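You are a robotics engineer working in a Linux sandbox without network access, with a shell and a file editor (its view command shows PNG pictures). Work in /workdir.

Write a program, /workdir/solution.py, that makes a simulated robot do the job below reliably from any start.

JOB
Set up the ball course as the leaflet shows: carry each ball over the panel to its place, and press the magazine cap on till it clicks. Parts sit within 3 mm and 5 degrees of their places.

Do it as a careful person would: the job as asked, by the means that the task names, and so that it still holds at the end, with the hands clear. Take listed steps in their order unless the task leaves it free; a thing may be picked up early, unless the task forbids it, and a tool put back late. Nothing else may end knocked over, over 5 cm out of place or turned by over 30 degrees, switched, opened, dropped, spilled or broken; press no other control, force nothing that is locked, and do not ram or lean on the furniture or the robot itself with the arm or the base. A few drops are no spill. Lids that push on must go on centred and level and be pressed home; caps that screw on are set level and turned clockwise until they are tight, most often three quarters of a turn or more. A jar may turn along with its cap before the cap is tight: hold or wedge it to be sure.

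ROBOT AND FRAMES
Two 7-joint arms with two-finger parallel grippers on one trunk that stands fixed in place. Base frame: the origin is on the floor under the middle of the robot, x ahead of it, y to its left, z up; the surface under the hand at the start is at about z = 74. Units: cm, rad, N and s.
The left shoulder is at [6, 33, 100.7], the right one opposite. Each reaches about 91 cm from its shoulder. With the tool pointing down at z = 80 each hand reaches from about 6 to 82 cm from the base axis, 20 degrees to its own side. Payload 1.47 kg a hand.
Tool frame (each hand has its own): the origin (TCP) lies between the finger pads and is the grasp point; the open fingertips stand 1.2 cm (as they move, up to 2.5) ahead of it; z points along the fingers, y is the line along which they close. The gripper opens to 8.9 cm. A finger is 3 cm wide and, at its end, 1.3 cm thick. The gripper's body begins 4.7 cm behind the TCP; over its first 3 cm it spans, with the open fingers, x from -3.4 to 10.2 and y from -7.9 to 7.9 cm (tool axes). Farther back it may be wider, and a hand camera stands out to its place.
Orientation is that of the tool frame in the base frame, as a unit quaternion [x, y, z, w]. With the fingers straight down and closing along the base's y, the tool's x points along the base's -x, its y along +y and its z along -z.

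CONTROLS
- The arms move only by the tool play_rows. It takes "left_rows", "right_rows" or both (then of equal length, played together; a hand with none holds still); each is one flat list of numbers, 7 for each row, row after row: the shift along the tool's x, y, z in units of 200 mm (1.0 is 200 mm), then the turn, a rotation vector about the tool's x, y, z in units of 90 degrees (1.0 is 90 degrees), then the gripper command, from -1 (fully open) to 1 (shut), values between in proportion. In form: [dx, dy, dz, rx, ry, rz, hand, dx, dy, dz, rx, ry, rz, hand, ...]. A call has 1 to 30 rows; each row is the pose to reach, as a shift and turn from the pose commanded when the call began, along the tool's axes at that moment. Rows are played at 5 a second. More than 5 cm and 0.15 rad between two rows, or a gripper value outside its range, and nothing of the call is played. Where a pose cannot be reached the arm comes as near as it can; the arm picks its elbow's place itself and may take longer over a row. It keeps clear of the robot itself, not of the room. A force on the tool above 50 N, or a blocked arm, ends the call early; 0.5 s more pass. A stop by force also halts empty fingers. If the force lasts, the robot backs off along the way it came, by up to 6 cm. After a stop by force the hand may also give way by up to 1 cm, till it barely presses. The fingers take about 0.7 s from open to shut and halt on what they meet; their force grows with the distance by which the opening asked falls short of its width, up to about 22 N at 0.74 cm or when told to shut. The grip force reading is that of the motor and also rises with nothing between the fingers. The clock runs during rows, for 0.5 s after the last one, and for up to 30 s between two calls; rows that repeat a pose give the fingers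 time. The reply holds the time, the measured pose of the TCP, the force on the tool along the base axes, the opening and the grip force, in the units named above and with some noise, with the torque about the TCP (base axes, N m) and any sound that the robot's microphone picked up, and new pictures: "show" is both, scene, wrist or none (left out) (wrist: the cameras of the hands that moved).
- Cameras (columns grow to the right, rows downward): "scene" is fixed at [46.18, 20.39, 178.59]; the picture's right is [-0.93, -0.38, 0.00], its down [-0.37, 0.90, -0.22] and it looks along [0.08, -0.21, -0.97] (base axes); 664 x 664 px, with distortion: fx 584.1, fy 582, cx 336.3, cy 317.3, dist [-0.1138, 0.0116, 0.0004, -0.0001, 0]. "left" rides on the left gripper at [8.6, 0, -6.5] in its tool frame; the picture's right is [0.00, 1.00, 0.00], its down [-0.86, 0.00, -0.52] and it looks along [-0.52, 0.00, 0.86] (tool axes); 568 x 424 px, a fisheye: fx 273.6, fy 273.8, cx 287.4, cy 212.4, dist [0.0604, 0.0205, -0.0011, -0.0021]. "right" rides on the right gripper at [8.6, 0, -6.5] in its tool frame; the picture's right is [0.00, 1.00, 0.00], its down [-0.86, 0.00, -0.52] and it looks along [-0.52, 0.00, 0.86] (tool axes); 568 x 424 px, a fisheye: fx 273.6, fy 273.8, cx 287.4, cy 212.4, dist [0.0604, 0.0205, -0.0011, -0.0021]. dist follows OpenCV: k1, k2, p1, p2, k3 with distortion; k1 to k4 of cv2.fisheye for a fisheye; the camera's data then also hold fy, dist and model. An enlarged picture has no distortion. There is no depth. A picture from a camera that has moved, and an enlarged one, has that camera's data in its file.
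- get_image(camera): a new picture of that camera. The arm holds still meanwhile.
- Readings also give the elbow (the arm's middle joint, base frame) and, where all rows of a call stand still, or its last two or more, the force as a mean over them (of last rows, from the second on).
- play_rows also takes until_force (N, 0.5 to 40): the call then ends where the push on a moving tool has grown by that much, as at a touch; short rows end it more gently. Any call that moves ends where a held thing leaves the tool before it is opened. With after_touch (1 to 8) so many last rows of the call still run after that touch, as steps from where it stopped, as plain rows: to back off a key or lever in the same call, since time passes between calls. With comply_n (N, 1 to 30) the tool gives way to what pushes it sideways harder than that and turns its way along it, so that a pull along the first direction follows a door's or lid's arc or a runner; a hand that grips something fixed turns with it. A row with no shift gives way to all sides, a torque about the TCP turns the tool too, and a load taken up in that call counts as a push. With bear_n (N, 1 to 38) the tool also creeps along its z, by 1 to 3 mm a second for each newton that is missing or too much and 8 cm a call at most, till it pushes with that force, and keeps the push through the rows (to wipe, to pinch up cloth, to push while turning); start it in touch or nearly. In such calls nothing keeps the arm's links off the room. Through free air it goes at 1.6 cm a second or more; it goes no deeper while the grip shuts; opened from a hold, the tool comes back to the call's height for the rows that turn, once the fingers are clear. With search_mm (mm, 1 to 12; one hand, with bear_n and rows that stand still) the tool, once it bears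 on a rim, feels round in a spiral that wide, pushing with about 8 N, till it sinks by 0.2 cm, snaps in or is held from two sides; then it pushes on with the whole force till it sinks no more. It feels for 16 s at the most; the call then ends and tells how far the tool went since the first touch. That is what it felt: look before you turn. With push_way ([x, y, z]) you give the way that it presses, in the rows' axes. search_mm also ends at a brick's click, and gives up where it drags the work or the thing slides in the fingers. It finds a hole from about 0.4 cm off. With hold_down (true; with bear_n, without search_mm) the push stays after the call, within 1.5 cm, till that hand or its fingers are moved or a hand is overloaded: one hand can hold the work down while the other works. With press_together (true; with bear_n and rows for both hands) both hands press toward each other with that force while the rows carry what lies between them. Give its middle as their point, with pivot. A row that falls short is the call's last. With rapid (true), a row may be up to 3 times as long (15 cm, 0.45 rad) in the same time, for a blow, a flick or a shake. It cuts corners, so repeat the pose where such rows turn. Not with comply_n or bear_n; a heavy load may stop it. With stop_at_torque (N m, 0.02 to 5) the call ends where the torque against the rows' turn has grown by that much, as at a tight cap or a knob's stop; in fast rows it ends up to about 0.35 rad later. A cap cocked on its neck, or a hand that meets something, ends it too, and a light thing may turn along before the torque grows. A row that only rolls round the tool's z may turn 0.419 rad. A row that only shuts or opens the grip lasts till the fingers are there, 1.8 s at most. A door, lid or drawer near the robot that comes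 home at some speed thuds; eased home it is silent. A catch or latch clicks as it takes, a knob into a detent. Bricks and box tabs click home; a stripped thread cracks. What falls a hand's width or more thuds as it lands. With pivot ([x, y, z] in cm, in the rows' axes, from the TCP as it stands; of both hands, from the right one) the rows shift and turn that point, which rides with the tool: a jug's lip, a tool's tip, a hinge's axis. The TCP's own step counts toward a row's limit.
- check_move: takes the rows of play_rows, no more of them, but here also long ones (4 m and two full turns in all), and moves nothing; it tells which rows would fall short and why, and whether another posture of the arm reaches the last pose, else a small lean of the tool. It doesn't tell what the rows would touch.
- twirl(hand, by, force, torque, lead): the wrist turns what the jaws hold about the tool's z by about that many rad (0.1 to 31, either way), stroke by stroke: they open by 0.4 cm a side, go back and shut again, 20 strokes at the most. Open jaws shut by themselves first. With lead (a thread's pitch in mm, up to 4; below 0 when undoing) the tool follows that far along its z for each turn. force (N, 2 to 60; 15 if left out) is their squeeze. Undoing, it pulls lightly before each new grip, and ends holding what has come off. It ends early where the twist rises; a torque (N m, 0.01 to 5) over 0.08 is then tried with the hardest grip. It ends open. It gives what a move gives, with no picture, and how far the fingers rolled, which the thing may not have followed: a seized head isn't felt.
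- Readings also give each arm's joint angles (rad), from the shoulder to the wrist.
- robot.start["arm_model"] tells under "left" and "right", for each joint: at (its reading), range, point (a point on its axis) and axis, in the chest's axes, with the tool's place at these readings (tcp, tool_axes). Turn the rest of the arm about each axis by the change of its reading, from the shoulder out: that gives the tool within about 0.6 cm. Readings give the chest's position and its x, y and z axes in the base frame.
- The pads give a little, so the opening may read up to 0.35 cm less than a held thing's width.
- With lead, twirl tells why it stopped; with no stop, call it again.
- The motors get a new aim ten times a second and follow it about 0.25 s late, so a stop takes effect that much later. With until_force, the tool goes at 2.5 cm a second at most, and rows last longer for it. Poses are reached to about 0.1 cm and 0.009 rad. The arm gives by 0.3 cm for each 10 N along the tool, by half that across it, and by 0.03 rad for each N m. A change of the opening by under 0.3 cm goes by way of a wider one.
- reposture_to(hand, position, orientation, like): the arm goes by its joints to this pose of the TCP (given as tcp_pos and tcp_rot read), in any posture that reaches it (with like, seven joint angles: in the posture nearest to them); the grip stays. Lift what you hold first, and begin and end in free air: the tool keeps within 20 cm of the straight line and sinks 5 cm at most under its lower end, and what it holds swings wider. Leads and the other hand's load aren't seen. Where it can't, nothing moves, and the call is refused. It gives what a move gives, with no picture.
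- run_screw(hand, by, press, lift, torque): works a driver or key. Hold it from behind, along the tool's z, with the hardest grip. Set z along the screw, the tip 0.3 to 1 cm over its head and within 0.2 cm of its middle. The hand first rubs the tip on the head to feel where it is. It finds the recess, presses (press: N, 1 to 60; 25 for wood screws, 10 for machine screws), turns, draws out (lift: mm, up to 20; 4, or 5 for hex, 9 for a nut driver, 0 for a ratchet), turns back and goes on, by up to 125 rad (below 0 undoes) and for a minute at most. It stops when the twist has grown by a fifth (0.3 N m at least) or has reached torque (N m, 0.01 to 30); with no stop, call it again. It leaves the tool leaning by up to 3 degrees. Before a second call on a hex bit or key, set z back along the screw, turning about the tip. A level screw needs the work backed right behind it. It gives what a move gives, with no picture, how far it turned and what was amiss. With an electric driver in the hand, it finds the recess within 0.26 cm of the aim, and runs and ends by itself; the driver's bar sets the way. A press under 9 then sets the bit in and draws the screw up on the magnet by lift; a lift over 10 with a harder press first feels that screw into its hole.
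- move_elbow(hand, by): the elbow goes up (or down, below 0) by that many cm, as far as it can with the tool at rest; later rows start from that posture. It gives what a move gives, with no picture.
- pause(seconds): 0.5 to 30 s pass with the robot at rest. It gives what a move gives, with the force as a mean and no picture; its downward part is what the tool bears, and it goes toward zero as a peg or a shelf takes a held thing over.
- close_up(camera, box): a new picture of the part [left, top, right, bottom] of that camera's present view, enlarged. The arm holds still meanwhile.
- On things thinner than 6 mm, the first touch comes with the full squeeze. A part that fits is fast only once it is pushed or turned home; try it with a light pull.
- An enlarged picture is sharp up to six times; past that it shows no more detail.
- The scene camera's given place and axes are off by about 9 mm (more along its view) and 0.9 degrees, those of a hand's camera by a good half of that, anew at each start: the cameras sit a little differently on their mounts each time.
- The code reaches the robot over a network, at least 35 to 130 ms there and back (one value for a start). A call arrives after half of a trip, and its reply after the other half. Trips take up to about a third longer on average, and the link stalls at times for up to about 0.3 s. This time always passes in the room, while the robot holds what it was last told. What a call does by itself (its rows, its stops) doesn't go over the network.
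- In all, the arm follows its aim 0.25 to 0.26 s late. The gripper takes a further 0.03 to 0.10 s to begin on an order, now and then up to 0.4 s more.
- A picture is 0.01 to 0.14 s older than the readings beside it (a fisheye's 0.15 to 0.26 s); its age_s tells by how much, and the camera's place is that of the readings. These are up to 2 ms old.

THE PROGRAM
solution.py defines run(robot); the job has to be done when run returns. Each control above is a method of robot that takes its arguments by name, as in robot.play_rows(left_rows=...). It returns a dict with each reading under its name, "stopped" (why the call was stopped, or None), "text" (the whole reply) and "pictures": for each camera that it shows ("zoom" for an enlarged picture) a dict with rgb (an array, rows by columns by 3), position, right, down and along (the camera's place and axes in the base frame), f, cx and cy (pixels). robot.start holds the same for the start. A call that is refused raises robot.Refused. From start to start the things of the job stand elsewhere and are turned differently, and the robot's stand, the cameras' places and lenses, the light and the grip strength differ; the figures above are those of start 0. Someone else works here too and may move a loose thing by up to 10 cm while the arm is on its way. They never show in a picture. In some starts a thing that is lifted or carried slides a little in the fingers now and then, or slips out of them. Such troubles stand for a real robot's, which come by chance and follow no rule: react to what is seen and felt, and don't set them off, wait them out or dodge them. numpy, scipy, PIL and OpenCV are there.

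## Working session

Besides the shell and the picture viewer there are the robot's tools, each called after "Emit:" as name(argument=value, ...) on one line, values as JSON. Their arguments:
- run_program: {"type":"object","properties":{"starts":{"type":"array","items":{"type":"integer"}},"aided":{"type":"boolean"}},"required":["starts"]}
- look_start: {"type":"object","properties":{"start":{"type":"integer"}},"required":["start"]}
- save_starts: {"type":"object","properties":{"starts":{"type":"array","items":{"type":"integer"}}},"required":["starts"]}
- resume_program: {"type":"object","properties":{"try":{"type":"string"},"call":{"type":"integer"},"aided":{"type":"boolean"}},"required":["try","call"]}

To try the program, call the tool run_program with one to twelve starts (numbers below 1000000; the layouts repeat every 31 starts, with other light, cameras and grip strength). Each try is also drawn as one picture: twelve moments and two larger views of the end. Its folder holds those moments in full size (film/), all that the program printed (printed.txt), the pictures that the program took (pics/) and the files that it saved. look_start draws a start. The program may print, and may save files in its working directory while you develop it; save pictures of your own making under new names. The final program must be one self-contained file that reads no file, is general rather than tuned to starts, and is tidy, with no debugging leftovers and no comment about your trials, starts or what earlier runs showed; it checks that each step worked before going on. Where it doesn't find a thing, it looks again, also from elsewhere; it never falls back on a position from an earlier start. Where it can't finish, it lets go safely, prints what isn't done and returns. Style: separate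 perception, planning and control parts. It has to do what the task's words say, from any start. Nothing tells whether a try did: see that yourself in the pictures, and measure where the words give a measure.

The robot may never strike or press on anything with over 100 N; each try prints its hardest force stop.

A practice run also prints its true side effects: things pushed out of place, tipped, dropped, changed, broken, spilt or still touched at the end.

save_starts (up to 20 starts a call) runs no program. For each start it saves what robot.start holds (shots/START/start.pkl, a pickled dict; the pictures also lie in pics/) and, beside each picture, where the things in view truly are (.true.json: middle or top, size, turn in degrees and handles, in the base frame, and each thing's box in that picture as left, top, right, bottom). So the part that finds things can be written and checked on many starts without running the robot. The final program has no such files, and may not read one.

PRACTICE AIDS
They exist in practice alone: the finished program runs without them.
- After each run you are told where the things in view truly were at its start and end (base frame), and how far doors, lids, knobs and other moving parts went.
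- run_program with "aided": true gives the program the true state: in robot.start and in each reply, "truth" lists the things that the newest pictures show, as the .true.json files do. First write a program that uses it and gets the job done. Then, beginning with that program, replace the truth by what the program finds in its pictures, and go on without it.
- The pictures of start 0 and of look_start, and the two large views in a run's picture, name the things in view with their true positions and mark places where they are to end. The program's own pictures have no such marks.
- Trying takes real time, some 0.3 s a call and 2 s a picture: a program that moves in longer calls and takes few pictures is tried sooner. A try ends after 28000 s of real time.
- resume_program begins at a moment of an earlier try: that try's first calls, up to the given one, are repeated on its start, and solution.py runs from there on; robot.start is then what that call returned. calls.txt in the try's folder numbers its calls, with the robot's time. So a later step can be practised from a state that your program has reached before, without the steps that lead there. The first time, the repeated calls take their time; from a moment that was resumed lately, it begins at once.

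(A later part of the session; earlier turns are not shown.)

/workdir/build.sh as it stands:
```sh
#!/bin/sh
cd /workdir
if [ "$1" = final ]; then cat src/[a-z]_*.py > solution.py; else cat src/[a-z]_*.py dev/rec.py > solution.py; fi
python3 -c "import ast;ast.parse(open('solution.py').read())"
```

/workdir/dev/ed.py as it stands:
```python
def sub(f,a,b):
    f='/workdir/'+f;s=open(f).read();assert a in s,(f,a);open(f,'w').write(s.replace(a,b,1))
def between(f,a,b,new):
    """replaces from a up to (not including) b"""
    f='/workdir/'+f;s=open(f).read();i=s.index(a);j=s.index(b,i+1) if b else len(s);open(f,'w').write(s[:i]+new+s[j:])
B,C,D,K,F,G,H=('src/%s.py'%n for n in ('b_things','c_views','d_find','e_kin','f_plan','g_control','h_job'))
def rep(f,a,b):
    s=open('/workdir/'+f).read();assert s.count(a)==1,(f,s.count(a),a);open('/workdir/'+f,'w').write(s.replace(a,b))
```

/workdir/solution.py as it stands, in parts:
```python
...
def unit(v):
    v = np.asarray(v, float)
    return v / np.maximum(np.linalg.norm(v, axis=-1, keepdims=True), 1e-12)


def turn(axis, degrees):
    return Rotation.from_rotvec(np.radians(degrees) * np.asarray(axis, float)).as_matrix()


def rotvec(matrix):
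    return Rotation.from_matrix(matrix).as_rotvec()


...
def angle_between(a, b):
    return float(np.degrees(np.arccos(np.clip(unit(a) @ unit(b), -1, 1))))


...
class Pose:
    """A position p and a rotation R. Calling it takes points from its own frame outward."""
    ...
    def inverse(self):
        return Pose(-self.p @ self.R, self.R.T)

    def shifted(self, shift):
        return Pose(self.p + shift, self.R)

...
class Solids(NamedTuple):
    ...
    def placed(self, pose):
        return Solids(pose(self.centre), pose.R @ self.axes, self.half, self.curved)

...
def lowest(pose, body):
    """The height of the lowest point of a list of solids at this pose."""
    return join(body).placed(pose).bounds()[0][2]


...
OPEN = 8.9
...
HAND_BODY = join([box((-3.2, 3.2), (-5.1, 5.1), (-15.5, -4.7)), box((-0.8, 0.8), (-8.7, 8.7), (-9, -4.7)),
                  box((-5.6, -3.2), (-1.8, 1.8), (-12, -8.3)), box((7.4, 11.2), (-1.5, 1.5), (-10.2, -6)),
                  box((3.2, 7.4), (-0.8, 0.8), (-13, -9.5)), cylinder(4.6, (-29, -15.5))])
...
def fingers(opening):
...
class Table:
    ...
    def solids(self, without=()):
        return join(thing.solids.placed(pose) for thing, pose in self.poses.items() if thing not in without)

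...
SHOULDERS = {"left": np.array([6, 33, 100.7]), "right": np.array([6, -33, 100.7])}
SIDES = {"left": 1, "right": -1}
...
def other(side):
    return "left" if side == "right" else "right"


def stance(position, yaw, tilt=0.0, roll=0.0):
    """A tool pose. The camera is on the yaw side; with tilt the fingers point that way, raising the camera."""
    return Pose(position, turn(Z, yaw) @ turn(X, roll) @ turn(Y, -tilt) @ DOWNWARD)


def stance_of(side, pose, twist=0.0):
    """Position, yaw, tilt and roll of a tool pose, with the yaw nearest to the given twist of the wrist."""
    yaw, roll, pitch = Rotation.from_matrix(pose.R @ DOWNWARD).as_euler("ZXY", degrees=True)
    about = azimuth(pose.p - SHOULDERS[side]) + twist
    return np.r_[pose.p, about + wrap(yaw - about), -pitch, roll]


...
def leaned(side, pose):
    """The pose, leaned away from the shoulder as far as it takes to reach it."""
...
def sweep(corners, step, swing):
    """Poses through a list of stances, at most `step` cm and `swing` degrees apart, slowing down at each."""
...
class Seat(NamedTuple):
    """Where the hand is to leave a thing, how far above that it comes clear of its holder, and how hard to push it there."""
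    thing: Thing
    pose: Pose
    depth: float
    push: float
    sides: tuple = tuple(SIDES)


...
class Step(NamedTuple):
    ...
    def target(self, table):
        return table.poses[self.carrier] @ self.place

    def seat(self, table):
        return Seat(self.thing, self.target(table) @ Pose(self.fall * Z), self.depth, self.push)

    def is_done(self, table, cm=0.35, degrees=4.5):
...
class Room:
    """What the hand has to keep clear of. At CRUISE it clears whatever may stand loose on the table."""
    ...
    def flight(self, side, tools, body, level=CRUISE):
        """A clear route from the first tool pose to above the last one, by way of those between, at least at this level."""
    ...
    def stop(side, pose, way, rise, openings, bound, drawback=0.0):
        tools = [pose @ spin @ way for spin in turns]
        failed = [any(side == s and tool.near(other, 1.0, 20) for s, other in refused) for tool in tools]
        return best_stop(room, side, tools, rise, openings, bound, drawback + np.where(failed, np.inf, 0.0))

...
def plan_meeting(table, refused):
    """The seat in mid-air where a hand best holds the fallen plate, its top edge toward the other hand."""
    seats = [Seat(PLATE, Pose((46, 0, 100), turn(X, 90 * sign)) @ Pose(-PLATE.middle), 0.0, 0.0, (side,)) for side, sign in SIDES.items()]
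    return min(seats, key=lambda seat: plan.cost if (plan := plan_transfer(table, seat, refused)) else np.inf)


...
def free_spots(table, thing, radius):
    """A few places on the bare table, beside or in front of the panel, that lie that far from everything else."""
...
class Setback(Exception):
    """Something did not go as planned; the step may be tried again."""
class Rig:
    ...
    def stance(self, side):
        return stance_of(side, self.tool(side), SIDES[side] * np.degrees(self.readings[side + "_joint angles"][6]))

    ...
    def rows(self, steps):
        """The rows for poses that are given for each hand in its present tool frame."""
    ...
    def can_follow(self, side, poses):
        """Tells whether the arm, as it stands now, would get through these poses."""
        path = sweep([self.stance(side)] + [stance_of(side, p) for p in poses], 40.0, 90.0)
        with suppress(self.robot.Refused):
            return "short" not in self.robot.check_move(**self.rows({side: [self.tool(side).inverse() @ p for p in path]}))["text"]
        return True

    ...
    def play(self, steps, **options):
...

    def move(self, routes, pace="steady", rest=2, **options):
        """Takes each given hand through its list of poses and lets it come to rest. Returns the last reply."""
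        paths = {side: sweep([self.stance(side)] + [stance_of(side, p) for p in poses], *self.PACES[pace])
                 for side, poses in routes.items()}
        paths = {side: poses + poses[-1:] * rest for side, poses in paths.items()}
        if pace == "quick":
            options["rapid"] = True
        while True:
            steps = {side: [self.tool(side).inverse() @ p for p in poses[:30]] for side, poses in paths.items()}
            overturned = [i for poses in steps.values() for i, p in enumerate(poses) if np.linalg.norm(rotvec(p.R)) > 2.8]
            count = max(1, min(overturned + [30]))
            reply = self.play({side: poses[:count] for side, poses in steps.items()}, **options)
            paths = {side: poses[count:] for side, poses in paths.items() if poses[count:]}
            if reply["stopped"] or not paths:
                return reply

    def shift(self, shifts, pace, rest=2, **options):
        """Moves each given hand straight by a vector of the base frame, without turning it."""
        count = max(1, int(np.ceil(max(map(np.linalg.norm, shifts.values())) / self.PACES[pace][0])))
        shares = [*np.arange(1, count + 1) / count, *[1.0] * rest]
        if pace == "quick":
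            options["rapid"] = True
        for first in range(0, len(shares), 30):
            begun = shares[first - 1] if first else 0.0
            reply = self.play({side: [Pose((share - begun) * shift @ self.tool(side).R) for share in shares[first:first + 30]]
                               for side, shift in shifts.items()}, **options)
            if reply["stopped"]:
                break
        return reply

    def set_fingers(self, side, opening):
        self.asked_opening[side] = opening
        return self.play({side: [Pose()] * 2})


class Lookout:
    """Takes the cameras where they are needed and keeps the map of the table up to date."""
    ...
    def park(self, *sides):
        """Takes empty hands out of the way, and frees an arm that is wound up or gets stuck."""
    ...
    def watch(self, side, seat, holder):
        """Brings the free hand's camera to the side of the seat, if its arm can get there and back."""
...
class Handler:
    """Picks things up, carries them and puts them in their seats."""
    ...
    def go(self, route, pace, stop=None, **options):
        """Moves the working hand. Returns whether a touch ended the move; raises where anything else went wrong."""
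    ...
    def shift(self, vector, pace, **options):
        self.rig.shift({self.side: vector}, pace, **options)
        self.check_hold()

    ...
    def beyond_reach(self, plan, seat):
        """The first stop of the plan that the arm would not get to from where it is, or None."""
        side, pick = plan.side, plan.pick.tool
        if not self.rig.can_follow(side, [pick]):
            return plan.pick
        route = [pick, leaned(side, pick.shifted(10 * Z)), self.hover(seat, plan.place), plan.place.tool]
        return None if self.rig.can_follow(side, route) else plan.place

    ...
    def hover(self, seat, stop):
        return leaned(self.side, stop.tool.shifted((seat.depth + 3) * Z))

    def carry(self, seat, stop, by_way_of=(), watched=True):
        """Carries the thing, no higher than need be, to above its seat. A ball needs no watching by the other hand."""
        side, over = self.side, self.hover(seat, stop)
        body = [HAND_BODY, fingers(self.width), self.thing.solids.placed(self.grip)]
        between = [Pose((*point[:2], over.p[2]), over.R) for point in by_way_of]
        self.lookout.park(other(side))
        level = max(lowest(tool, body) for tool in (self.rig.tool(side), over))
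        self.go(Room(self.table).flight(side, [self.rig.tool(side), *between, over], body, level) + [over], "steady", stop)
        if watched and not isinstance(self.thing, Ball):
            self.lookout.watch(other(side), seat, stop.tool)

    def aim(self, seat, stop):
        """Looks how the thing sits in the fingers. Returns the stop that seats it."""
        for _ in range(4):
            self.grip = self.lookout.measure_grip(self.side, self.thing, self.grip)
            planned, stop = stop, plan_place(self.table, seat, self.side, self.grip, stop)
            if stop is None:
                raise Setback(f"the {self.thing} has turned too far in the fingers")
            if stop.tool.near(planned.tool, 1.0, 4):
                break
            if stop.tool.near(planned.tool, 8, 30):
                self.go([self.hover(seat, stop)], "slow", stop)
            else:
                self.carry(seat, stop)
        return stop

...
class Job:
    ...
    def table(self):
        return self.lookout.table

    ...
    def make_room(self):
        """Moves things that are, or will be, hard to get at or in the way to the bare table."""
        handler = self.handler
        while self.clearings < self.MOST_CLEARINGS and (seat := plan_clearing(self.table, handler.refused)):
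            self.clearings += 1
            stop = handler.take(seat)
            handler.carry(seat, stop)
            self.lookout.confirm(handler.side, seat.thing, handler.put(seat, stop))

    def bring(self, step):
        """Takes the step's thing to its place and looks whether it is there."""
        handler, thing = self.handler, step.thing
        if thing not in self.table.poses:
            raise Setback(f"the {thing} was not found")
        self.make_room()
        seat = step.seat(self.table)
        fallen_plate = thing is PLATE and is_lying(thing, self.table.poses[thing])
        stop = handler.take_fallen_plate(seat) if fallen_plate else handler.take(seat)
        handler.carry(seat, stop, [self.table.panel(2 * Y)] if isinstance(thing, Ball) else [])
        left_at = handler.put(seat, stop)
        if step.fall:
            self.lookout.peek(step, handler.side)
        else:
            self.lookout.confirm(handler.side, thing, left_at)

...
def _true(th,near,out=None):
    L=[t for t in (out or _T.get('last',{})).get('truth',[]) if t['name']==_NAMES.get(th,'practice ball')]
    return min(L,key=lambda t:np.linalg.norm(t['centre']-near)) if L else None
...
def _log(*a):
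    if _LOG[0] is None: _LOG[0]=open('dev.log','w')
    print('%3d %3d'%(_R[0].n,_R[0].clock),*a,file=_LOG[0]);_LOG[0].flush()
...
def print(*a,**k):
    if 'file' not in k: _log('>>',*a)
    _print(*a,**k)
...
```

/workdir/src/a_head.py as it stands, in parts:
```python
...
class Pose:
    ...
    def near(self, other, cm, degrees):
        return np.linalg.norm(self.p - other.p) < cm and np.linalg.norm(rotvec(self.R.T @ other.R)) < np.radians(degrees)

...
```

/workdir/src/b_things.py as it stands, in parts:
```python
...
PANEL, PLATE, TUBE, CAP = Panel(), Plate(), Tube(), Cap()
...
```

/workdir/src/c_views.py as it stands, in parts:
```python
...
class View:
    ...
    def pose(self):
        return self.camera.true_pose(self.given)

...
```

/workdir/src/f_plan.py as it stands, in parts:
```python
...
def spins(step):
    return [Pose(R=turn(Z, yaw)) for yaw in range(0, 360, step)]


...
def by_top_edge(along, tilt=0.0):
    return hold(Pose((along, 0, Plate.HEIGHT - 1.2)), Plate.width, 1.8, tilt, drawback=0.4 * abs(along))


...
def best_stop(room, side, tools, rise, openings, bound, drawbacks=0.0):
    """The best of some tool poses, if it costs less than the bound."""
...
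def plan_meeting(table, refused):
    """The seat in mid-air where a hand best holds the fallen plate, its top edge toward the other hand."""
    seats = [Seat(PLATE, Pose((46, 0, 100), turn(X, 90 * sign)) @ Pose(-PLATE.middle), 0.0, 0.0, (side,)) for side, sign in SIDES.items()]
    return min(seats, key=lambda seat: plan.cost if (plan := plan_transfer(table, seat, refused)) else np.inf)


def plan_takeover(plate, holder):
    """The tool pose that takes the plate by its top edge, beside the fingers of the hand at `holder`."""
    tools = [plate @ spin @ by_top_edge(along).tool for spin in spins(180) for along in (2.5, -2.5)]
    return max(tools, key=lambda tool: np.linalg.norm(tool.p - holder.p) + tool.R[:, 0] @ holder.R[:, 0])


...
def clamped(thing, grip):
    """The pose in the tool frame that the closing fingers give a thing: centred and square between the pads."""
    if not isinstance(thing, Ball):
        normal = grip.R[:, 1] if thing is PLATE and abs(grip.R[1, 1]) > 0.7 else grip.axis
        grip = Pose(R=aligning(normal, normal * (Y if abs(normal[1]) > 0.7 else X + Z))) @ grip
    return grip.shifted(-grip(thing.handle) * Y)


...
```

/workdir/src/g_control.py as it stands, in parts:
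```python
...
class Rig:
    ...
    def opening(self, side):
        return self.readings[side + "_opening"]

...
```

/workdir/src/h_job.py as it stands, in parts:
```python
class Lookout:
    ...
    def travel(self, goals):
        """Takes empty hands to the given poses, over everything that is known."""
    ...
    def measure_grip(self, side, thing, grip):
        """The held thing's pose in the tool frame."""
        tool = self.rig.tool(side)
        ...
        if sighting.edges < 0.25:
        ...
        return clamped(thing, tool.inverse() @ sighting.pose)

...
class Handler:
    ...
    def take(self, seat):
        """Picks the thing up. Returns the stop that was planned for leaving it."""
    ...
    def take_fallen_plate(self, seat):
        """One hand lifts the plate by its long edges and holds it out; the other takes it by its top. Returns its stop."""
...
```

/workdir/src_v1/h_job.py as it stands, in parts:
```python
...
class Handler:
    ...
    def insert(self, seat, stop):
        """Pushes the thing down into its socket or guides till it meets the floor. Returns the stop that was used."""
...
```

View /workdir/v/a.png

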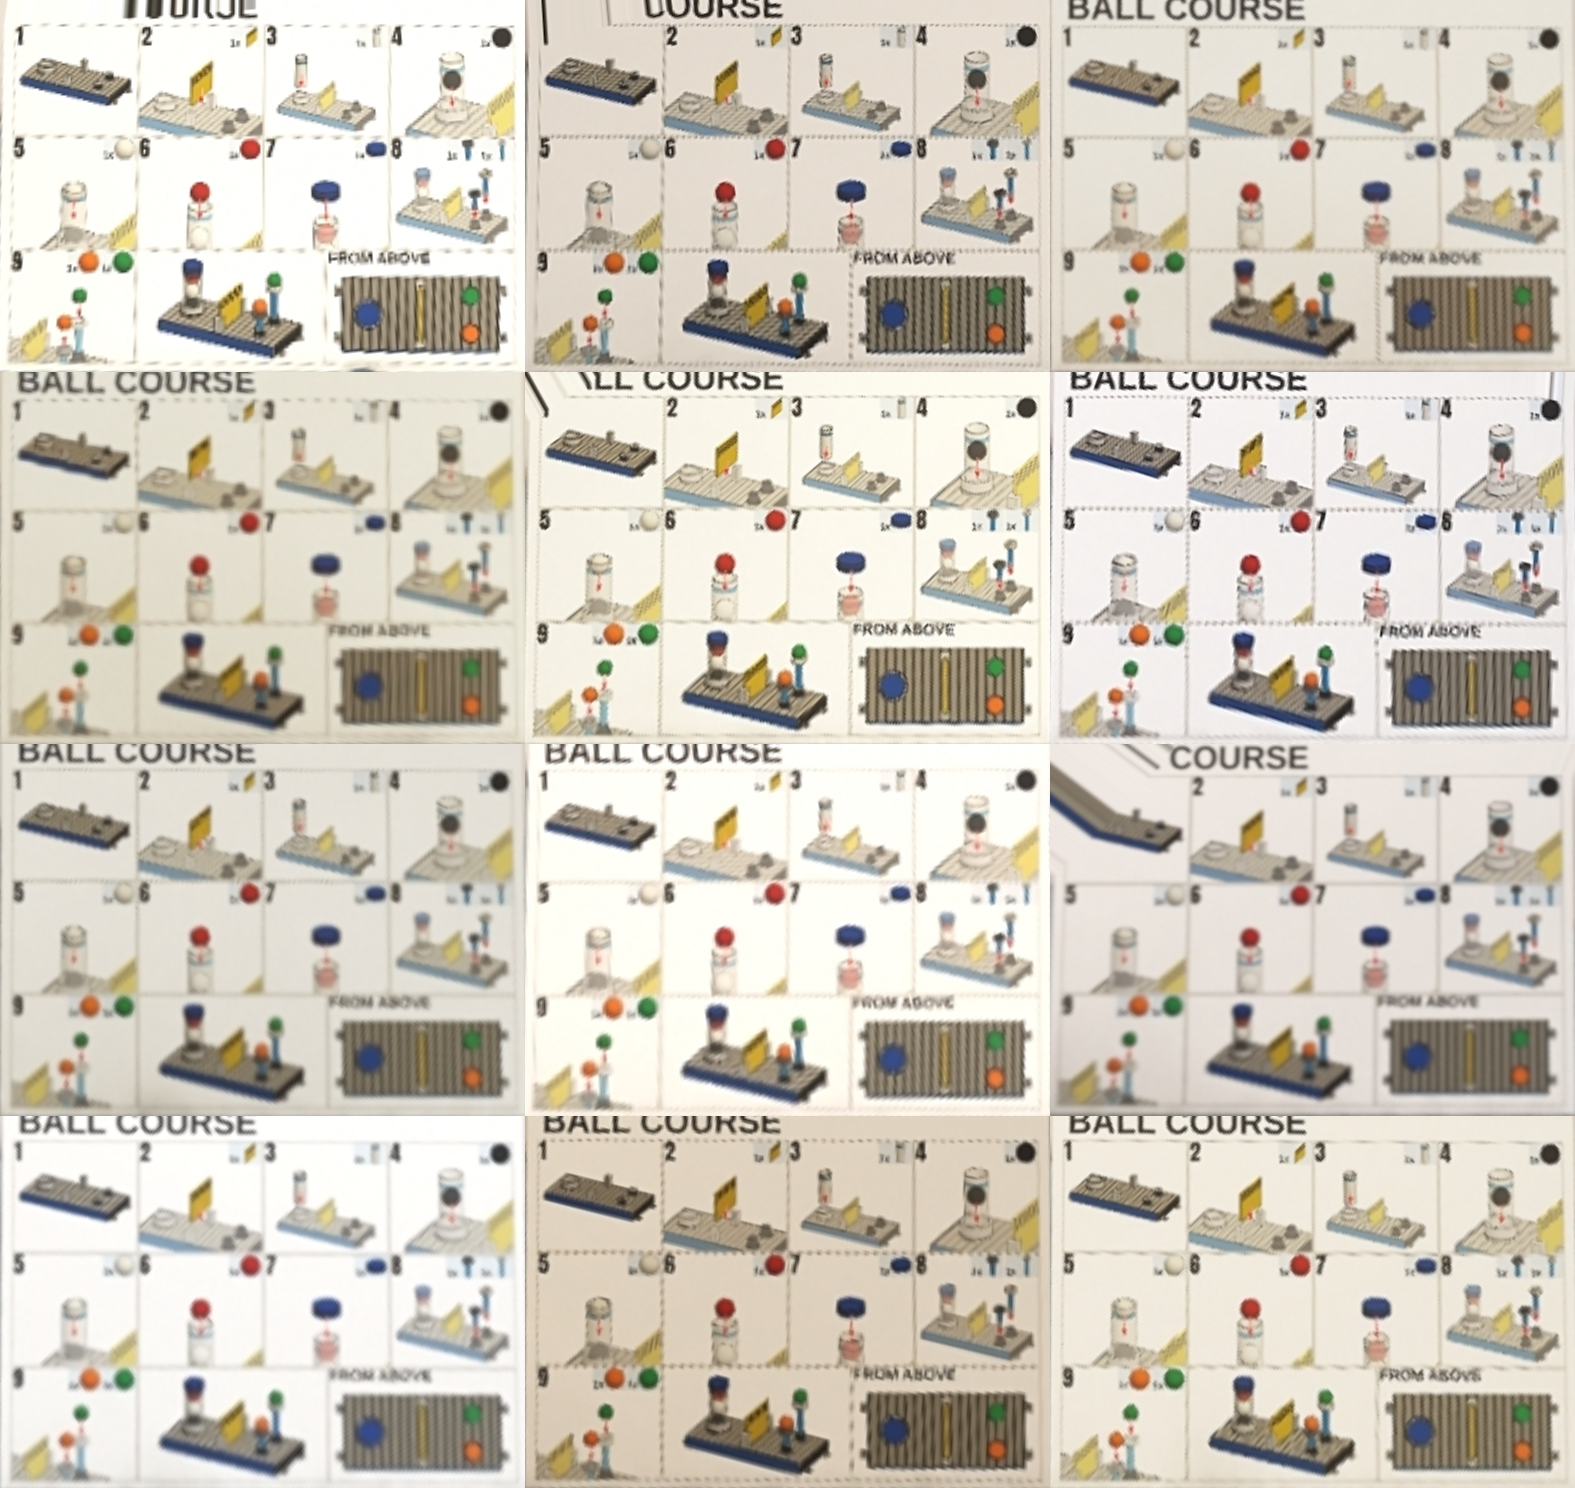

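```bash
cd /workdir/dev; cat > /tmp/e2.py <<'EOF'
from ed import *
rep(F,'''    """Where the hand is to leave a thing, how far above that it comes clear of its holder, and how hard to push it there."""
    thing: Thing
    pose: Pose
    depth: float
    push: float
    sides: tuple = tuple(SIDES)
''','''    """Where the hand is to leave a thing.

    `depth` is how far above that the thing comes clear of its holder, `push` how hard to push it there,
    `by_way_of` lists points that it has to pass over, and `sides` the hands that may bring it.
    """
    thing: Thing
    pose: Pose
    depth: float
    push: float
    by_way_of: tuple = ()
    sides: tuple = tuple(SIDES)
''')
rep(F,'''        return Seat(self.thing, self.target(table) @ Pose(self.fall * Z), self.depth, self.push)
''','''        over_panel = (table.panel(2 * Y),) if isinstance(self.thing, Ball) else ()
        return Seat(self.thing, self.target(table) @ Pose(self.fall * Z), self.depth, self.push, over_panel)
''')
rep(F,"0.0, 0.0, (side,))","0.0, 0.0, sides=(side,))")
rep(H,'''        route = [pick, leaned(side, pick.shifted(10 * Z)), self.hover(seat, plan.place), plan.place.tool]
''','''        route = [pick, leaned(side, pick.shifted(10 * Z)), *self.waypoints(seat, plan.place), plan.place.tool]
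''')
between(H,'    def carry(self','    def aim(self','''    def waypoints(self, seat, stop):
        over = self.hover(seat, stop)
        return [*(leaned(self.side, Pose((*point[:2], over.p[2]), over.R)) for point in seat.by_way_of), over]

    def carry(self, seat, stop, watched=True):
        """Carries the thing, no higher than need be, to above its seat. A ball needs no watching by the other hand."""
        side = self.side
        self.lookout.park(other(side))
        route = [self.rig.tool(side), *self.waypoints(seat, stop)]
        body = [HAND_BODY, fingers(self.width), self.thing.solids.placed(self.grip)]
        level = max(lowest(tool, body) for tool in (route[0], route[-1]))
        self.go(Room(self.table).flight(side, route, body, level) + route[-1:], "steady", stop)
        if watched and not isinstance(self.thing, Ball):
            self.lookout.watch(other(side), seat, stop.tool)

''')
rep(H,"        handler.carry(seat, stop, [self.table.panel(2 * Y)] if isinstance(thing, Ball) else [])\n","        handler.carry(seat, stop)\n")
between(G,'    def move(self','    def shift(self','''    def path(self, side, poses, step, swing):
        return sweep([self.stance(side)] + [stance_of(side, pose) for pose in poses], step, swing)

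    def move(self, routes, pace="steady", rest=2, **options):
        """Takes each given hand through its list of poses and lets it come to rest. Returns the last reply."""
        paths = {side: self.path(side, poses, *self.PACES[pace]) for side, poses in routes.items()}
        paths = {side: poses + poses[-1:] * rest for side, poses in paths.items()}
        if pace == "quick":
            options["rapid"] = True
        for _ in range(8):
            steps = {side: [self.tool(side).inverse() @ p for p in poses[:30]] for side, poses in paths.items()}
            overturned = [i for poses in steps.values() for i, p in enumerate(poses) if np.linalg.norm(rotvec(p.R)) > 2.8]
            count = max(1, min(overturned + [30]))
            reply = self.play({side: poses[:count] for side, poses in steps.items()}, **options)
            paths = {side: self.path(side, [poses[count]], *self.PACES[pace]) + poses[count + 1:]
                     for side, poses in paths.items() if poses[count:]}
            if reply["stopped"] or not paths:
                break
        return reply

''')
rep(G,'''        path = sweep([self.stance(side)] + [stance_of(side, p) for p in poses], 40.0, 90.0)
        with suppress(self.robot.Refused):
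            return "short" not in self.robot.check_move(**self.rows({side: [self.tool(side).inverse() @ p for p in path]}))["text"]
''','''        steps = [self.tool(side).inverse() @ pose for pose in self.path(side, poses, 40.0, 90.0)]
        with suppress(self.robot.Refused):
            return "short" not in self.robot.check_move(**self.rows({side: steps}))["text"]
''')
EOF
python3 -c "import sys;sys.path.insert(0,'.');exec(open('/tmp/e2.py').read())"
cat > lay.py <<'EOF'

# ---- practice harness: lays the first thing down flat on the bare table ----
STEPS=tuple(s for s in STEPS if s.thing in _ONLY)
_D={'done':set()}
_carry=Handler.carry
def _c(self,seat,stop,*a,**k):
    th=self.thing
    if th not in _D['done'] and th in _DROP:
        _D['done'].add(th);self.lookout.park(other(self.side))
        rng=np.random.default_rng(int(abs(self.rig.tool(self.side).p[0])*1e4))
        spots=free_spots(self.table,th,8) or free_spots(self.table,th,6)
        spots=sorted(spots,key=lambda s:np.linalg.norm(s-SHOULDERS[self.side]-(45,0,0)))
        spot=spots[0];now=self.held_pose
        R=turn(Z,rng.uniform(-40,40))@now.R@turn(X,rng.choice([-1,1])*24)
        goal=Pose(spot+1.0*Z-unit(R[:,2]*[1,1,0])*4,R)
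        tool=goal@self.grip.inverse();body=[HAND_BODY,fingers(self.width),th.solids.placed(self.grip)]
        self.go(Room(self.table).flight(self.side,[self.rig.tool(self.side),tool],body)+[tool],'steady')
        _log('>> DROP',th,goal.p)
        self.rig.set_fingers(self.side,OPEN);self.rig.shift({self.side:10*Z},'slow');_D['watch']=th
        raise Setback('laid down')
    _carry(self,seat,stop,*a,**k)
Handler.carry=_c
_stock=Lookout.take_stock
def _s(self):
    _stock(self);th=_D.pop('watch',None)
    if th:
        p=self.table.poses.get(th);t=_true(th,p(th.middle) if p else self.table.panel.p)
        _log('>> LANDED',th,t and (t['centre'],t['tilt']),'found',p and (p(th.middle).round(1),round(angle_between(p.axis,Z))))
Lookout.take_stock=_s
Job.MOST_TRIES=3
EOF
cd ..; ./build.sh; echo "_ONLY=_DROP=(PLATE,)" >> solution.py; cat dev/lay.py >> solution.py; python3 -c "import solution"
```

```text
(no output)
```

Emit:
run_program(starts=[161,164,166,173], aided=true)

```text
start 161: the program ran to its end; ended at 214 s after 116 calls; force stops 0; side effects: none; picture: runs/024_start161/film.png
truly, at the start (base frame, cm): magazine tube middle [42.6, 27.8, 80.1], turned -96.0 degrees; tall ball stand middle [34.5, 28.7, 79.4], turned -93.0 degrees; short ball stand middle [50.7, 24.8, 77.4], turned -142.0 degrees; hurdle plate middle [38.1, 2.1, 79.0], turned -95.0 degrees; practice ball middle [39.9, -8.7, 75.9], turned -89.0 degrees; practice ball middle [33.5, -12.1, 75.9], turned -79.0 degrees; practice ball middle [64.2, -10.9, 75.9], turned 28.0 degrees; practice ball middle [32.5, -22.6, 75.9], turned 173.0 degrees; practice ball middle [41.0, -44.8, 75.9], turned 117.0 degrees; magazine cap middle [61.0, 22.9, 74.9], turned -120.0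 degrees; parts rack middle [38.6, 9.1, 75.3], turned -95.0 degrees; ball rack middle [46.5, -28.5, 74.5], turned -90.0 degrees; leaflet middle [80.1, 11.2, 87.3], turned -92.0 degrees
truly, at the end (base frame, cm): magazine tube middle [42.6, 27.8, 80.1], turned -96.0 degrees; tall ball stand middle [34.5, 28.7, 79.4], turned -93.0 degrees; short ball stand middle [50.7, 24.8, 77.4], turned -142.0 degrees; hurdle plate middle [50.6, 0.0, 81.2], turned 0.0 degrees; practice ball middle [39.9, -8.7, 75.9], turned -89.0 degrees; practice ball middle [33.5, -12.1, 75.9], turned -79.0 degrees; practice ball middle [64.2, -10.9, 75.9], turned 28.0 degrees; practice ball middle [32.5, -22.6, 75.9], turned 173.0 degrees; practice ball middle [41.0, -44.8, 75.9], turned 117.0 degrees; magazine cap middle [61.0, 22.9, 74.9], turned -120.0 degrees; ball rack middle [46.5, -28.5, 74.5], turned -90.0 degrees
Setback: laid down.
The ball course is set up.
real 441 cpu 107

start 164: the program ran to its end; ended at 218 s after 111 calls; force stops 0; side effects: none; picture: runs/024_start164/film.png
truly, at the start (base frame, cm): magazine tube middle [55.9, 25.0, 80.1], turned 135.0 degrees; tall ball stand middle [47.2, 18.5, 79.4], turned 96.0 degrees; short ball stand middle [65.8, 36.7, 77.4], turned -57.0 degrees; hurdle plate middle [37.2, 8.4, 79.0], turned -90.0 degrees; practice ball middle [63.4, -38.4, 75.9], turned 139.0 degrees; practice ball middle [69.2, -6.0, 75.9], turned -139.0 degrees; practice ball middle [41.8, -10.8, 75.9], turned 61.0 degrees; practice ball middle [71.1, -26.7, 75.9], turned -114.0 degrees; practice ball middle [31.9, -3.3, 75.9], turned -158.0 degrees; magazine cap middle [47.3, 32.9, 74.9], turned 165.0 degrees; ball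 rack middle [51.5, -28.5, 74.5], turned -90.0 degrees; parts rack middle [37.2, 15.4, 75.3], turned -90.0 degrees
truly, at the end (base frame, cm): magazine tube middle [55.9, 25.0, 80.1], turned 135.0 degrees; tall ball stand middle [47.2, 18.5, 79.4], turned 96.0 degrees; short ball stand middle [65.8, 36.7, 77.4], turned -57.0 degrees; hurdle plate middle [55.4, 0.0, 81.2], turned 0.0 degrees; practice ball middle [63.4, -38.4, 75.9], turned 139.0 degrees; practice ball middle [69.2, -6.0, 75.9], turned -139.0 degrees; practice ball middle [41.8, -10.8, 75.9], turned 61.0 degrees; practice ball middle [71.1, -26.7, 75.9], turned -114.0 degrees; practice ball middle [31.9, -3.3, 75.9], turned -158.0 degrees; magazine cap middle [47.3, 32.9, 74.9], turned 165.0 degrees
Setback: laid down.
The ball course is set up.
real 405 cpu 76

start 166: the program crashed; ended at 165 s after 78 calls; force stops 0; side effects: bc hurdle is still touched; picture: runs/024_start166/film.png
truly, at the start (base frame, cm): magazine tube middle [70.8, 35.3, 80.1], turned -38.0 degrees; tall ball stand middle [56.0, 1.9, 79.4], turned -118.0 degrees; short ball stand middle [57.8, 30.3, 77.4], turned -93.0 degrees; hurdle plate middle [49.5, 22.3, 79.0], turned -89.0 degrees; practice ball middle [45.2, -25.4, 75.9], turned -117.0 degrees; practice ball middle [65.0, -34.8, 75.9], turned 55.0 degrees; practice ball middle [45.4, -15.8, 75.9], turned 82.0 degrees; practice ball middle [75.0, -18.5, 75.9], turned -96.0 degrees; practice ball middle [44.8, 2.8, 75.9], turned 26.0 degrees; magazine cap middle [69.5, 44.1, 74.9], turned 50.0 degrees; ball rack middle [61.5, -18.5, 74.5], turned -90.0 degrees
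truly, at the end (base frame, cm): magazine tube middle [70.8, 35.3, 80.1], turned -38.0 degrees; tall ball stand middle [56.0, 1.9, 79.4], turned -118.0 degrees; short ball stand middle [57.8, 30.3, 77.4], turned -93.0 degrees; hurdle plate middle [46.2, -0.7, 100.2], turned 180.0 degrees; practice ball middle [45.2, -25.4, 75.9], turned -117.0 degrees; practice ball middle [65.0, -34.8, 75.9], turned 55.0 degrees; practice ball middle [45.4, -15.8, 75.9], turned 82.0 degrees; practice ball middle [75.0, -18.5, 75.9], turned -96.0 degrees; practice ball middle [44.8, 2.8, 75.9], turned 26.0 degrees; magazine cap middle [69.5, 44.1, 74.9], turned 50.0 degrees; ball rack middle [61.5, -18.5, 74.5], turned -90.0 degrees; parts rack middle [49.3, 29.3, 75.3], turned -89.0 degrees
Setback: laid down.
real 314 cpu 60
Traceback (most recent call last):
  File "solution.py", line 2160, in run
    try: _run(_R[0])
         ~~~~^^^^^^^
  File "solution.py", line 2070, in run
    left = Job(robot).run()
  File "solution.py", line 2063, in run
    self.work()
    ~~~~~~~~~^^
  File "solution.py", line 2048, in work
    self.take_step(step)
    ~~~~~~~~~~~~~~^^^^^^
  File "solution.py", line 2035, in take_step
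    (self.close_magazine if step.thing is CAP else self.bring)(step)
    ~~~~~~~~~~~~~~~~~~~~~~~~~~~~~~~~~~~~~~~~~~~~~~~~~~~~~~~~~~^^^^^^
  File "solution.py", line 2015, in bring
    handler.carry(seat, stop)
    ~~~~~~~~~~~~~^^^^^^^^^^^^
  File "solution.py", line 2185, in _c
    _carry(self,seat,stop,*a,**k)
    ~~~~~~^^^^^^^^^^^^^^^^^^^^^^^
  File "solution.py", line 1886, in carry
    route = [self.rig.tool(side), *self.waypoints(seat, stop)]
                                   ~~~~~~~~~~~~~~^^^^^^^^^^^^
  File "solution.py", line 1879, in waypoints
    over = self.hover(seat, stop)
  File "solution.py", line 1876, in hover
    return leaned(self.side, stop.tool.shifted((seat.depth + 3) * Z))
                             ^^^^^^^^^
AttributeError: 'NoneType' object has no attribute 'tool'

start 173: the program ran to its end; ended at 215 s after 114 calls; force stops 0; side effects: none; picture: runs/024_start173/film.png
truly, at the start (base frame, cm): magazine tube middle [72.8, -9.1, 80.1], turned 53.0 degrees; tall ball stand middle [69.7, 0.7, 79.4], turned 144.0 degrees; short ball stand middle [37.9, 10.3, 77.4], turned 165.0 degrees; hurdle plate middle [45.4, -10.7, 79.0], turned -91.0 degrees; practice ball middle [48.0, -22.7, 75.9], turned 61.0 degrees; practice ball middle [40.3, -23.9, 75.9], turned 81.0 degrees; practice ball middle [73.7, -21.9, 75.9], turned 82.0 degrees; practice ball middle [58.4, -51.6, 75.9], turned -47.0 degrees; practice ball middle [40.5, -41.0, 75.9], turned 47.0 degrees; magazine cap middle [62.6, 17.6, 74.9], turned 140.0 degrees; ball rack middle [56.5, -38.5, 74.5], turned -90.0 degrees; parts rack middle [45.6, -3.7, 75.3], turned -91.0 degrees
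truly, at the end (base frame, cm): magazine tube middle [72.8, -9.1, 80.1], turned 53.0 degrees; tall ball stand middle [69.7, 0.7, 79.4], turned 144.0 degrees; short ball stand middle [37.9, 10.3, 77.4], turned 165.0 degrees; hurdle plate middle [60.6, -10.0, 81.2], turned 0.0 degrees; practice ball middle [48.0, -22.7, 75.9], turned 61.0 degrees; practice ball middle [40.3, -23.9, 75.9], turned 81.0 degrees; practice ball middle [73.7, -21.9, 75.9], turned 82.0 degrees; practice ball middle [58.4, -51.6, 75.9], turned -47.0 degrees; practice ball middle [40.5, -41.0, 75.9], turned 47.0 degrees; magazine cap middle [62.6, 17.6, 74.9], turned 140.0 degrees
Setback: laid down.
The ball course is set up.
real 393 cpu 68
```

```bash
cd /workdir/dev; cat > /tmp/e3.py <<'EOF'
from ed import *
between(F,'def plan_takeover','def will_have_room','''def plan_takeover(table, seat, side, plate, holder):
    """Where a hand takes the plate by its top edge, beside the fingers at `holder`, and the stop that then seats it."""
    for tilt in (0, 10, -10, 20, -20):
        tools = [plate @ spin @ by_top_edge(along, tilt).tool for spin in spins(180) for along in (2.5, -2.5)]
        tool = max(tools, key=lambda pose: np.linalg.norm(pose.p - holder.p) + pose.R[:, 0] @ holder.R[:, 0])
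        seating = [seat.pose @ spin @ plate.inverse() @ tool for spin in spins(180)]
        if stop := best_stop(Room(table), side, seating, seat.depth + 2, [(0, PLATE.width + 1.5)], 30.0):
            return tool, stop
    return None, None


''')
between(H,'    def take_fallen_plate','    def hover','''    def take_fallen_plate(self, seat):
        """One hand lifts the plate by its long edges and holds it out, the other takes it by its top edge.

        Returns the stop for leaving it.
        """
        rig, meeting = self.rig, plan_meeting(self.table, self.refused)
        stop = self.take(meeting)
        giver, taker = self.side, other(self.side)
        self.carry(meeting, stop, watched=False)
        self.go([stance(stop.tool.p, 0, 0, -45 * SIDES[giver])], "steady")
        self.grip = self.lookout.measure_grip(giver, PLATE, self.grip)
        plate = self.held_pose
        tool, stop = plan_takeover(self.table, seat, taker, plate, rig.tool(giver))
        if tool is None or not self.pinch(taker, tool):
            raise Setback("the plate could not be handed over")
        rig.set_fingers(giver, OPEN)
        rig.shift({giver: -8 * rig.tool(giver).axis}, "slow")
        self.side, self.grip, self.width = taker, clamped(PLATE, rig.tool(taker).inverse() @ plate), PLATE.width
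        self.origin = seat, stop
        return stop

    def pinch(self, side, tool):
        """Shuts the free hand on the plate that is held out to it. Draws back, and tells so, if it misses."""
        rig = self.rig
        rig.asked_opening[side] = 3.0
        self.lookout.travel({side: tool @ Pose(-9 * Z)})
        rig.move({side: [tool]}, "slow", until_force=4)
        if rig.tool(side).near(tool, 0.6, 4):
            rig.set_fingers(side, 0)
            if abs(rig.opening(side) - PLATE.width) < 0.4:
                return True
        rig.set_fingers(side, 3.0)
        rig.shift({side: -9 * tool.axis}, "slow")
        return False

''')
EOF
python3 -c "import sys;sys.path.insert(0,'.');exec(open('/tmp/e3.py').read())"; cd ..; for f in src/*.py; do echo $f $(awk 'length>120' $f | wc -l); done; which black flake8 pyflakes ruff pylint autopep8 yapf 2>/dev/null; python3 -m pyflakes --version 2>&1 | head -1; python3 -m pycodestyle --version 2>&1 | head -1
```

```text
src/a_head.py 1
src/b_things.py 12
src/c_views.py 2
src/d_find.py 9
src/e_kin.py 0
src/f_plan.py 14
src/g_control.py 5
src/h_job.py 6
python3.13: No module named pyflakes
python3.13: No module named pycodestyle
```

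```bash
cd /workdir; for f in src/*.py; do awk -v f=$f 'length>120 {print f":"NR": "$0}' $f; done
```

```text
src/a_head.py:83:         return np.linalg.norm(self.p - other.p) < cm and np.linalg.norm(rotvec(self.R.T @ other.R)) < np.radians(degrees)
src/b_things.py:61:             edges.append(line((-7.4, y + 0.75 * away, self.TOP), (7.8, y + 0.75 * away, self.TOP), 8, away * Y, "white"))
src/b_things.py:101:         edges = ring(self.RADIUS * np.sqrt(1 - share ** 2), self.RADIUS * share * Z, None if self.colour == "white" else self.colour, count=48)
src/b_things.py:113:                      end_silhouette(self.RADIUS, 0.05, -1, eye, "blue", 60), flanks(self.RADIUS, (0.3, 1.5), eye, "blue", 4)])
src/b_things.py:121:              ("beige", -0.5, np.vstack([5.5 * spokes(8) + 3 * Z, 5.5 * spokes(8) + 7 * Z])), ("azure", -0.5, on_axis([3, 5]))]
src/b_things.py:125:         return join([ring(self.RADIUS + 0.02, self.BAND[0] * Z, "blue", 0, -1), ring(self.RADIUS + 0.02, self.BAND[1] * Z, "blue", 0, 1),
src/b_things.py:138:         self.skin = cylinder(self.CUP + 0.2, (0, height)).skin(0.7)  # a hand from above cannot use the room under the cup
src/b_things.py:140:         self.marks = [("azure", 1.5, on_axis(stem)), ("azure", -1, np.vstack([2.2 * spokes(8) + 2 * Z, on_axis([-1.5, height + 1])])),
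src/b_things.py:148:                      end_silhouette(self.CUP, self.neck, -1, eye), flanks(self.CUP, (self.neck + 0.2, self.height - 0.2), eye, colour, 3),
src/b_things.py:159:              ("black", 0.5, grid(np.arange(-5, 5.1), [0], [7.3])), ("black", -0.5, grid(np.arange(-5, 5.1), [0], [1.2])),
src/b_things.py:164:         tops = [line((-6, 0.3 * s, self.HEIGHT), (6, 0.3 * s, self.HEIGHT), 24, s * Y - Z, "white") for s in (-1, 1) if s * eye[1] > 1]
src/b_things.py:175:              ("grey", -1, np.vstack([grid(np.arange(-12, 12.1, 4), [-4.5, 4.5], [0.5]), grid([-14.5, 14.5], [-2, 0, 2], [0.5])]))]
src/b_things.py:217:              ("white", -1, np.vstack([grid([-1.5], np.arange(-20, 20.1, 5), [0]), FACE(grid([0], [-22.5, 22.5], [1, 4, 8]))]))]
src/c_views.py:129:     pixel, ahead, outside = (view.project(pose(edges.point + 0.01 * step)) for step in (0, edges.tangent, edges.outward))
src/c_views.py:196:         return block_diag(*(self.axes / np.square(reach) @ self.axes.T for reach in (self.shift, np.radians(self.swing))))
src/d_find.py:9:     """For each pixel: how well it fits each colour, judged against the table's, and lastly whether it shows the room."""
src/d_find.py:16:         hue, saturation, value = cv2.split(cv2.cvtColor(view.smooth / np.float32(view.camera.table_colour), cv2.COLOR_RGB2HSV))
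src/d_find.py:19:         maps = [(1 - ramp(abs(wrap(hue - middle)), 0.6 * width, 1.2 * width)) * ramp(saturation, 0.6 * least, 1.2 * least) * lit
src/d_find.py:23:                  (1 - ramp(abs(hue - 42), 15, 30)) * ramp(saturation, 0.04, 0.1) * neutral * ramp(value, 0.4, 0.55) * (1 - ramp(value, 1.0, 1.1))]
src/d_find.py:55:         return any(self.edges > edges and self.colours > colours for edges, colours in ((0.5, 0.25), (0.4, 0.5), (0.25, 0.7)))
src/d_find.py:71:         """The heights above the table at which a part may rest there: several near a rack's edge or if a rack is not known."""
src/d_find.py:115:             slid = max(slid, self.examine(thing, farther, views, 1.3, spread, tool.R.T[::2]), key=lambda sighting: sighting.edges)
src/d_find.py:136:     poses = [middle @ Pose(R=turn(hinge, pitch)) @ middle.inverse() @ pose for hinge in hinges for pitch in range(-40, 41, 8)]
src/d_find.py:203:             return max(best, self.table.examine(thing, [best.pose @ Plate.UPSIDE_DOWN], self.views, 0), key=lambda s: s.colours)
src/f_plan.py:104:     """The hold from above a frame that has its origin `bite` cm behind the fingertips and `aside` cm off the pads' middle."""
src/f_plan.py:125:         return [hold(Pose((0.35 + 0.85 * np.sin(np.radians(abs(tilt)))) * Z), thing.width, 0, tilt, -0.7 * np.clip(tilt / 15, -1, 1))
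src/f_plan.py:153:         """How far the body (a list of solids in the tool's frame) and the forearm keep from the table and each thing."""
src/f_plan.py:168:         """A clear route from the first tool pose to above the last one, by way of those between, at least at this level."""
src/f_plan.py:187:     tilt, roll = np.degrees(np.arccos(np.clip(-axes[:, 2, 2], -1, 1))), np.degrees(np.arcsin(ramp(abs(axes[:, 2, 1]), 0, 1)))
src/f_plan.py:238:     seats = [Seat(PLATE, Pose((46, 0, 100), turn(X, 90 * sign)) @ Pose(-PLATE.middle), 0.0, 0.0, sides=(side,)) for side, sign in SIDES.items()]
src/f_plan.py:274:     """Seats on the bare table that a hand can take the thing to: upright, or if it lies, also lying another way round."""
src/f_plan.py:285:     """A seat on the bare table for a thing that would be hard to get at when its turn comes, or that is in another's way."""
src/f_plan.py:338:     """The tool pose that stands to the thing at `after` as the given one did at `before`, turned no more than need be."""
src/f_plan.py:355:     """Where the tool has to be to seat a thing as it now sits in the fingers, or None. The planned stop is kept if it still does."""
src/f_plan.py:358:     if reach_left(side, kept.p + seat.depth * Z, kept.axis) > -0.3 and room.gaps(side, kept, [HAND_BODY, fingers(planned.opening)]).min() > 0:
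src/f_plan.py:361:     return best_stop(room, side, [seat.pose @ spin @ way for spin in holds_of(seat.thing)[1]], seat.depth + 1, openings, 30.0)
src/f_plan.py:365:     """Poses of the plate, from its seat, that lead it into the guides: one corner goes in and leans on its guide, then the other."""
src/f_plan.py:367:     path = [Pose(corner + (x, 0, depth + z), lean) @ Pose(-corner) for x, z in ((0.17, 0.4), (0.17, -0.5), (-0.16, -0.5), (-0.12, -1.3))]
src/g_control.py:35:             other_hand = [part.placed(self.tool(other(camera))) for part in (HAND_BODY, fingers(self.opening(other(camera))))]
src/g_control.py:48:         wide = View({**self.robot.start["pictures"][side], "position": eye.p, **dict(zip(("right", "down", "along"), eye.R.T))}, Camera(side))
src/g_control.py:78:             self.readings.update(self.robot.reposture_to(hand=side, position=pose.p.tolist(), like=[0, 0, 0, 1.7, 0, 0.1, 0],
src/g_control.py:101:             overturned = [i for poses in steps.values() for i, p in enumerate(poses) if np.linalg.norm(rotvec(p.R)) > 2.8]
src/g_control.py:118:             reply = self.play({side: [Pose((share - begun) * shift @ self.tool(side).R) for share in shares[first:first + 30]]
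src/h_job.py:88:             hints += [step.target(table) for step in STEPS if step.thing is thing and step.carrier in table.poses and not step.fall]
src/h_job.py:115:         """Makes sure from above that the thing and its loose neighbours are where they were. Returns those that are not."""
src/h_job.py:255:             if self.go([leaned(self.side, raised(tool, [fingers(plan.pick.opening)], top + 1.5))], "slow", plan.pick, until_force=6):
src/h_job.py:259:                 return plan._replace(pick=plan.pick._replace(tool=following(thing, plan.pick.tool, planned_at, table.poses[thing])))
src/h_job.py:358:         first, *lead = (goal.shifted(pose.p) if self.thing is not PLATE else seat.pose @ pose @ seat.pose.inverse() @ goal for pose in path)
src/h_job.py:442:         return [step for step in STEPS if not (self.table and step.is_done(self.table) and (step.thing is not CAP or self.cap_pressed))]
```

```bash
cd /workdir; ./build.sh final; python3 - <<'EOF'
import ast,re,collections
src=open('solution.py').read();t=ast.parse(src)
defs=[]
for n in ast.walk(t):
    if isinstance(n,(ast.FunctionDef,ast.ClassDef)): defs.append(n.name)
    if isinstance(n,ast.Name) and isinstance(n.ctx,ast.Store): defs.append(n.id)
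    if isinstance(n,ast.Attribute) and isinstance(n.ctx,ast.Store): defs.append(n.attr)
    if isinstance(n,ast.arg): defs.append(n.arg)
    if isinstance(n,ast.alias): defs.append(n.asname or n.name)
used=collections.Counter()
for n in ast.walk(t):
    if isinstance(n,ast.Name) and isinstance(n.ctx,ast.Load): used[n.id]+=1
    if isinstance(n,ast.Attribute) and isinstance(n.ctx,ast.Load): used[n.attr]+=1
print(sorted({d for d in defs if not used[d]}))
# unused locals / args per function
for f in ast.walk(t):
    if isinstance(f,ast.FunctionDef):
        st={n.id for n in ast.walk(f) if isinstance(n,ast.Name) and isinstance(n.ctx,ast.Store)}|{a.arg for a in f.args.args}
        ld={n.id for n in ast.walk(f) if isinstance(n,ast.Name) and isinstance(n.ctx,ast.Load)}
        u=st-ld-{'_','self'}
        if u: print(f.name,u)
print([ (f.name) for f in ast.walk(t) if isinstance(f,ast.FunctionDef) and not ast.get_docstring(f) and f.end_lineno-f.lineno>=5])
EOF
```

```text
['_', '__call__', '__init__', '__matmul__', '__repr__', 'force']
['box_silhouette', 'fingers', 'outline', '__init__', 'outline', '__init__', 'project', 'layer', 'colour_score', 'gaps_of', 'play', '__init__']
```

```bash
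cd /workdir/runs; grep -h "peek" 02[23]_*/dev.log | awk '{$1="";$2="";print}' | sort | uniq -c | sort -k3,3 -k1,1n | cut -c1-130 | head -60; grep -h "call play_rows" 02[23]_*/dev.log | awk '{print $5,$6,$7,$8}' | sort | uniq -c
```

```text
      1   peek black {'black': 0.72, 'grey': 0.28}
      1   peek black {'black': 0.76, 'grey': 0.24}
      1   peek black {'black': 0.77, 'grey': 0.23}
      1   peek black {'black': 0.78, 'grey': 0.21}
      1   peek black {'black': 0.82, 'grey': 0.17, 'beige': 0.05}
      1   peek black {'black': 0.82, 'grey': 0.18}
      1   peek black {'black': 0.84, 'grey': 0.15}
      1   peek black {'black': 0.88, 'grey': 0.12}
      1   peek black {'black': 0.89, 'grey': 0.11}
      1   peek black {'black': 0.91, 'grey': 0.09}
      2   peek black {'black': 0.74, 'grey': 0.26}
      2   peek black {'black': 0.81, 'grey': 0.19}
      2   peek black {'black': 0.83, 'grey': 0.17}
      2   peek black {'black': 0.9, 'grey': 0.1}
      2   peek black {'black': 0.96}
      2   peek black {'black': 0.98}
      2   peek black {'black': 0.99}
      2   peek red {'red': 0.97}
      2   peek red {'red': 0.98}
      5   peek red {'red': 0.99}
     15   peek red {'red': 1.0}
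      1   peek white {'white': 0.09, 'beige': 0.51}
      1   peek white {'white': 0.36, 'beige': 0.06}
      1   peek white {'white': 0.38}
      1   peek white {'white': 0.45}
      1   peek white {'white': 0.53}
      1   peek white {'white': 0.55}
      1   peek white {'white': 0.57}
      1   peek white {'white': 0.67}
      1   peek white {'white': 0.89}
      1   peek white {'white': 0.92}
      1   peek white {'white': 0.99}
      2   peek white {'white': 0.94}
     11   peek white {'white': 1.0}
    157 None stopped in row
     10 snap   
     14 snap stopped in row
     29 thud   
```

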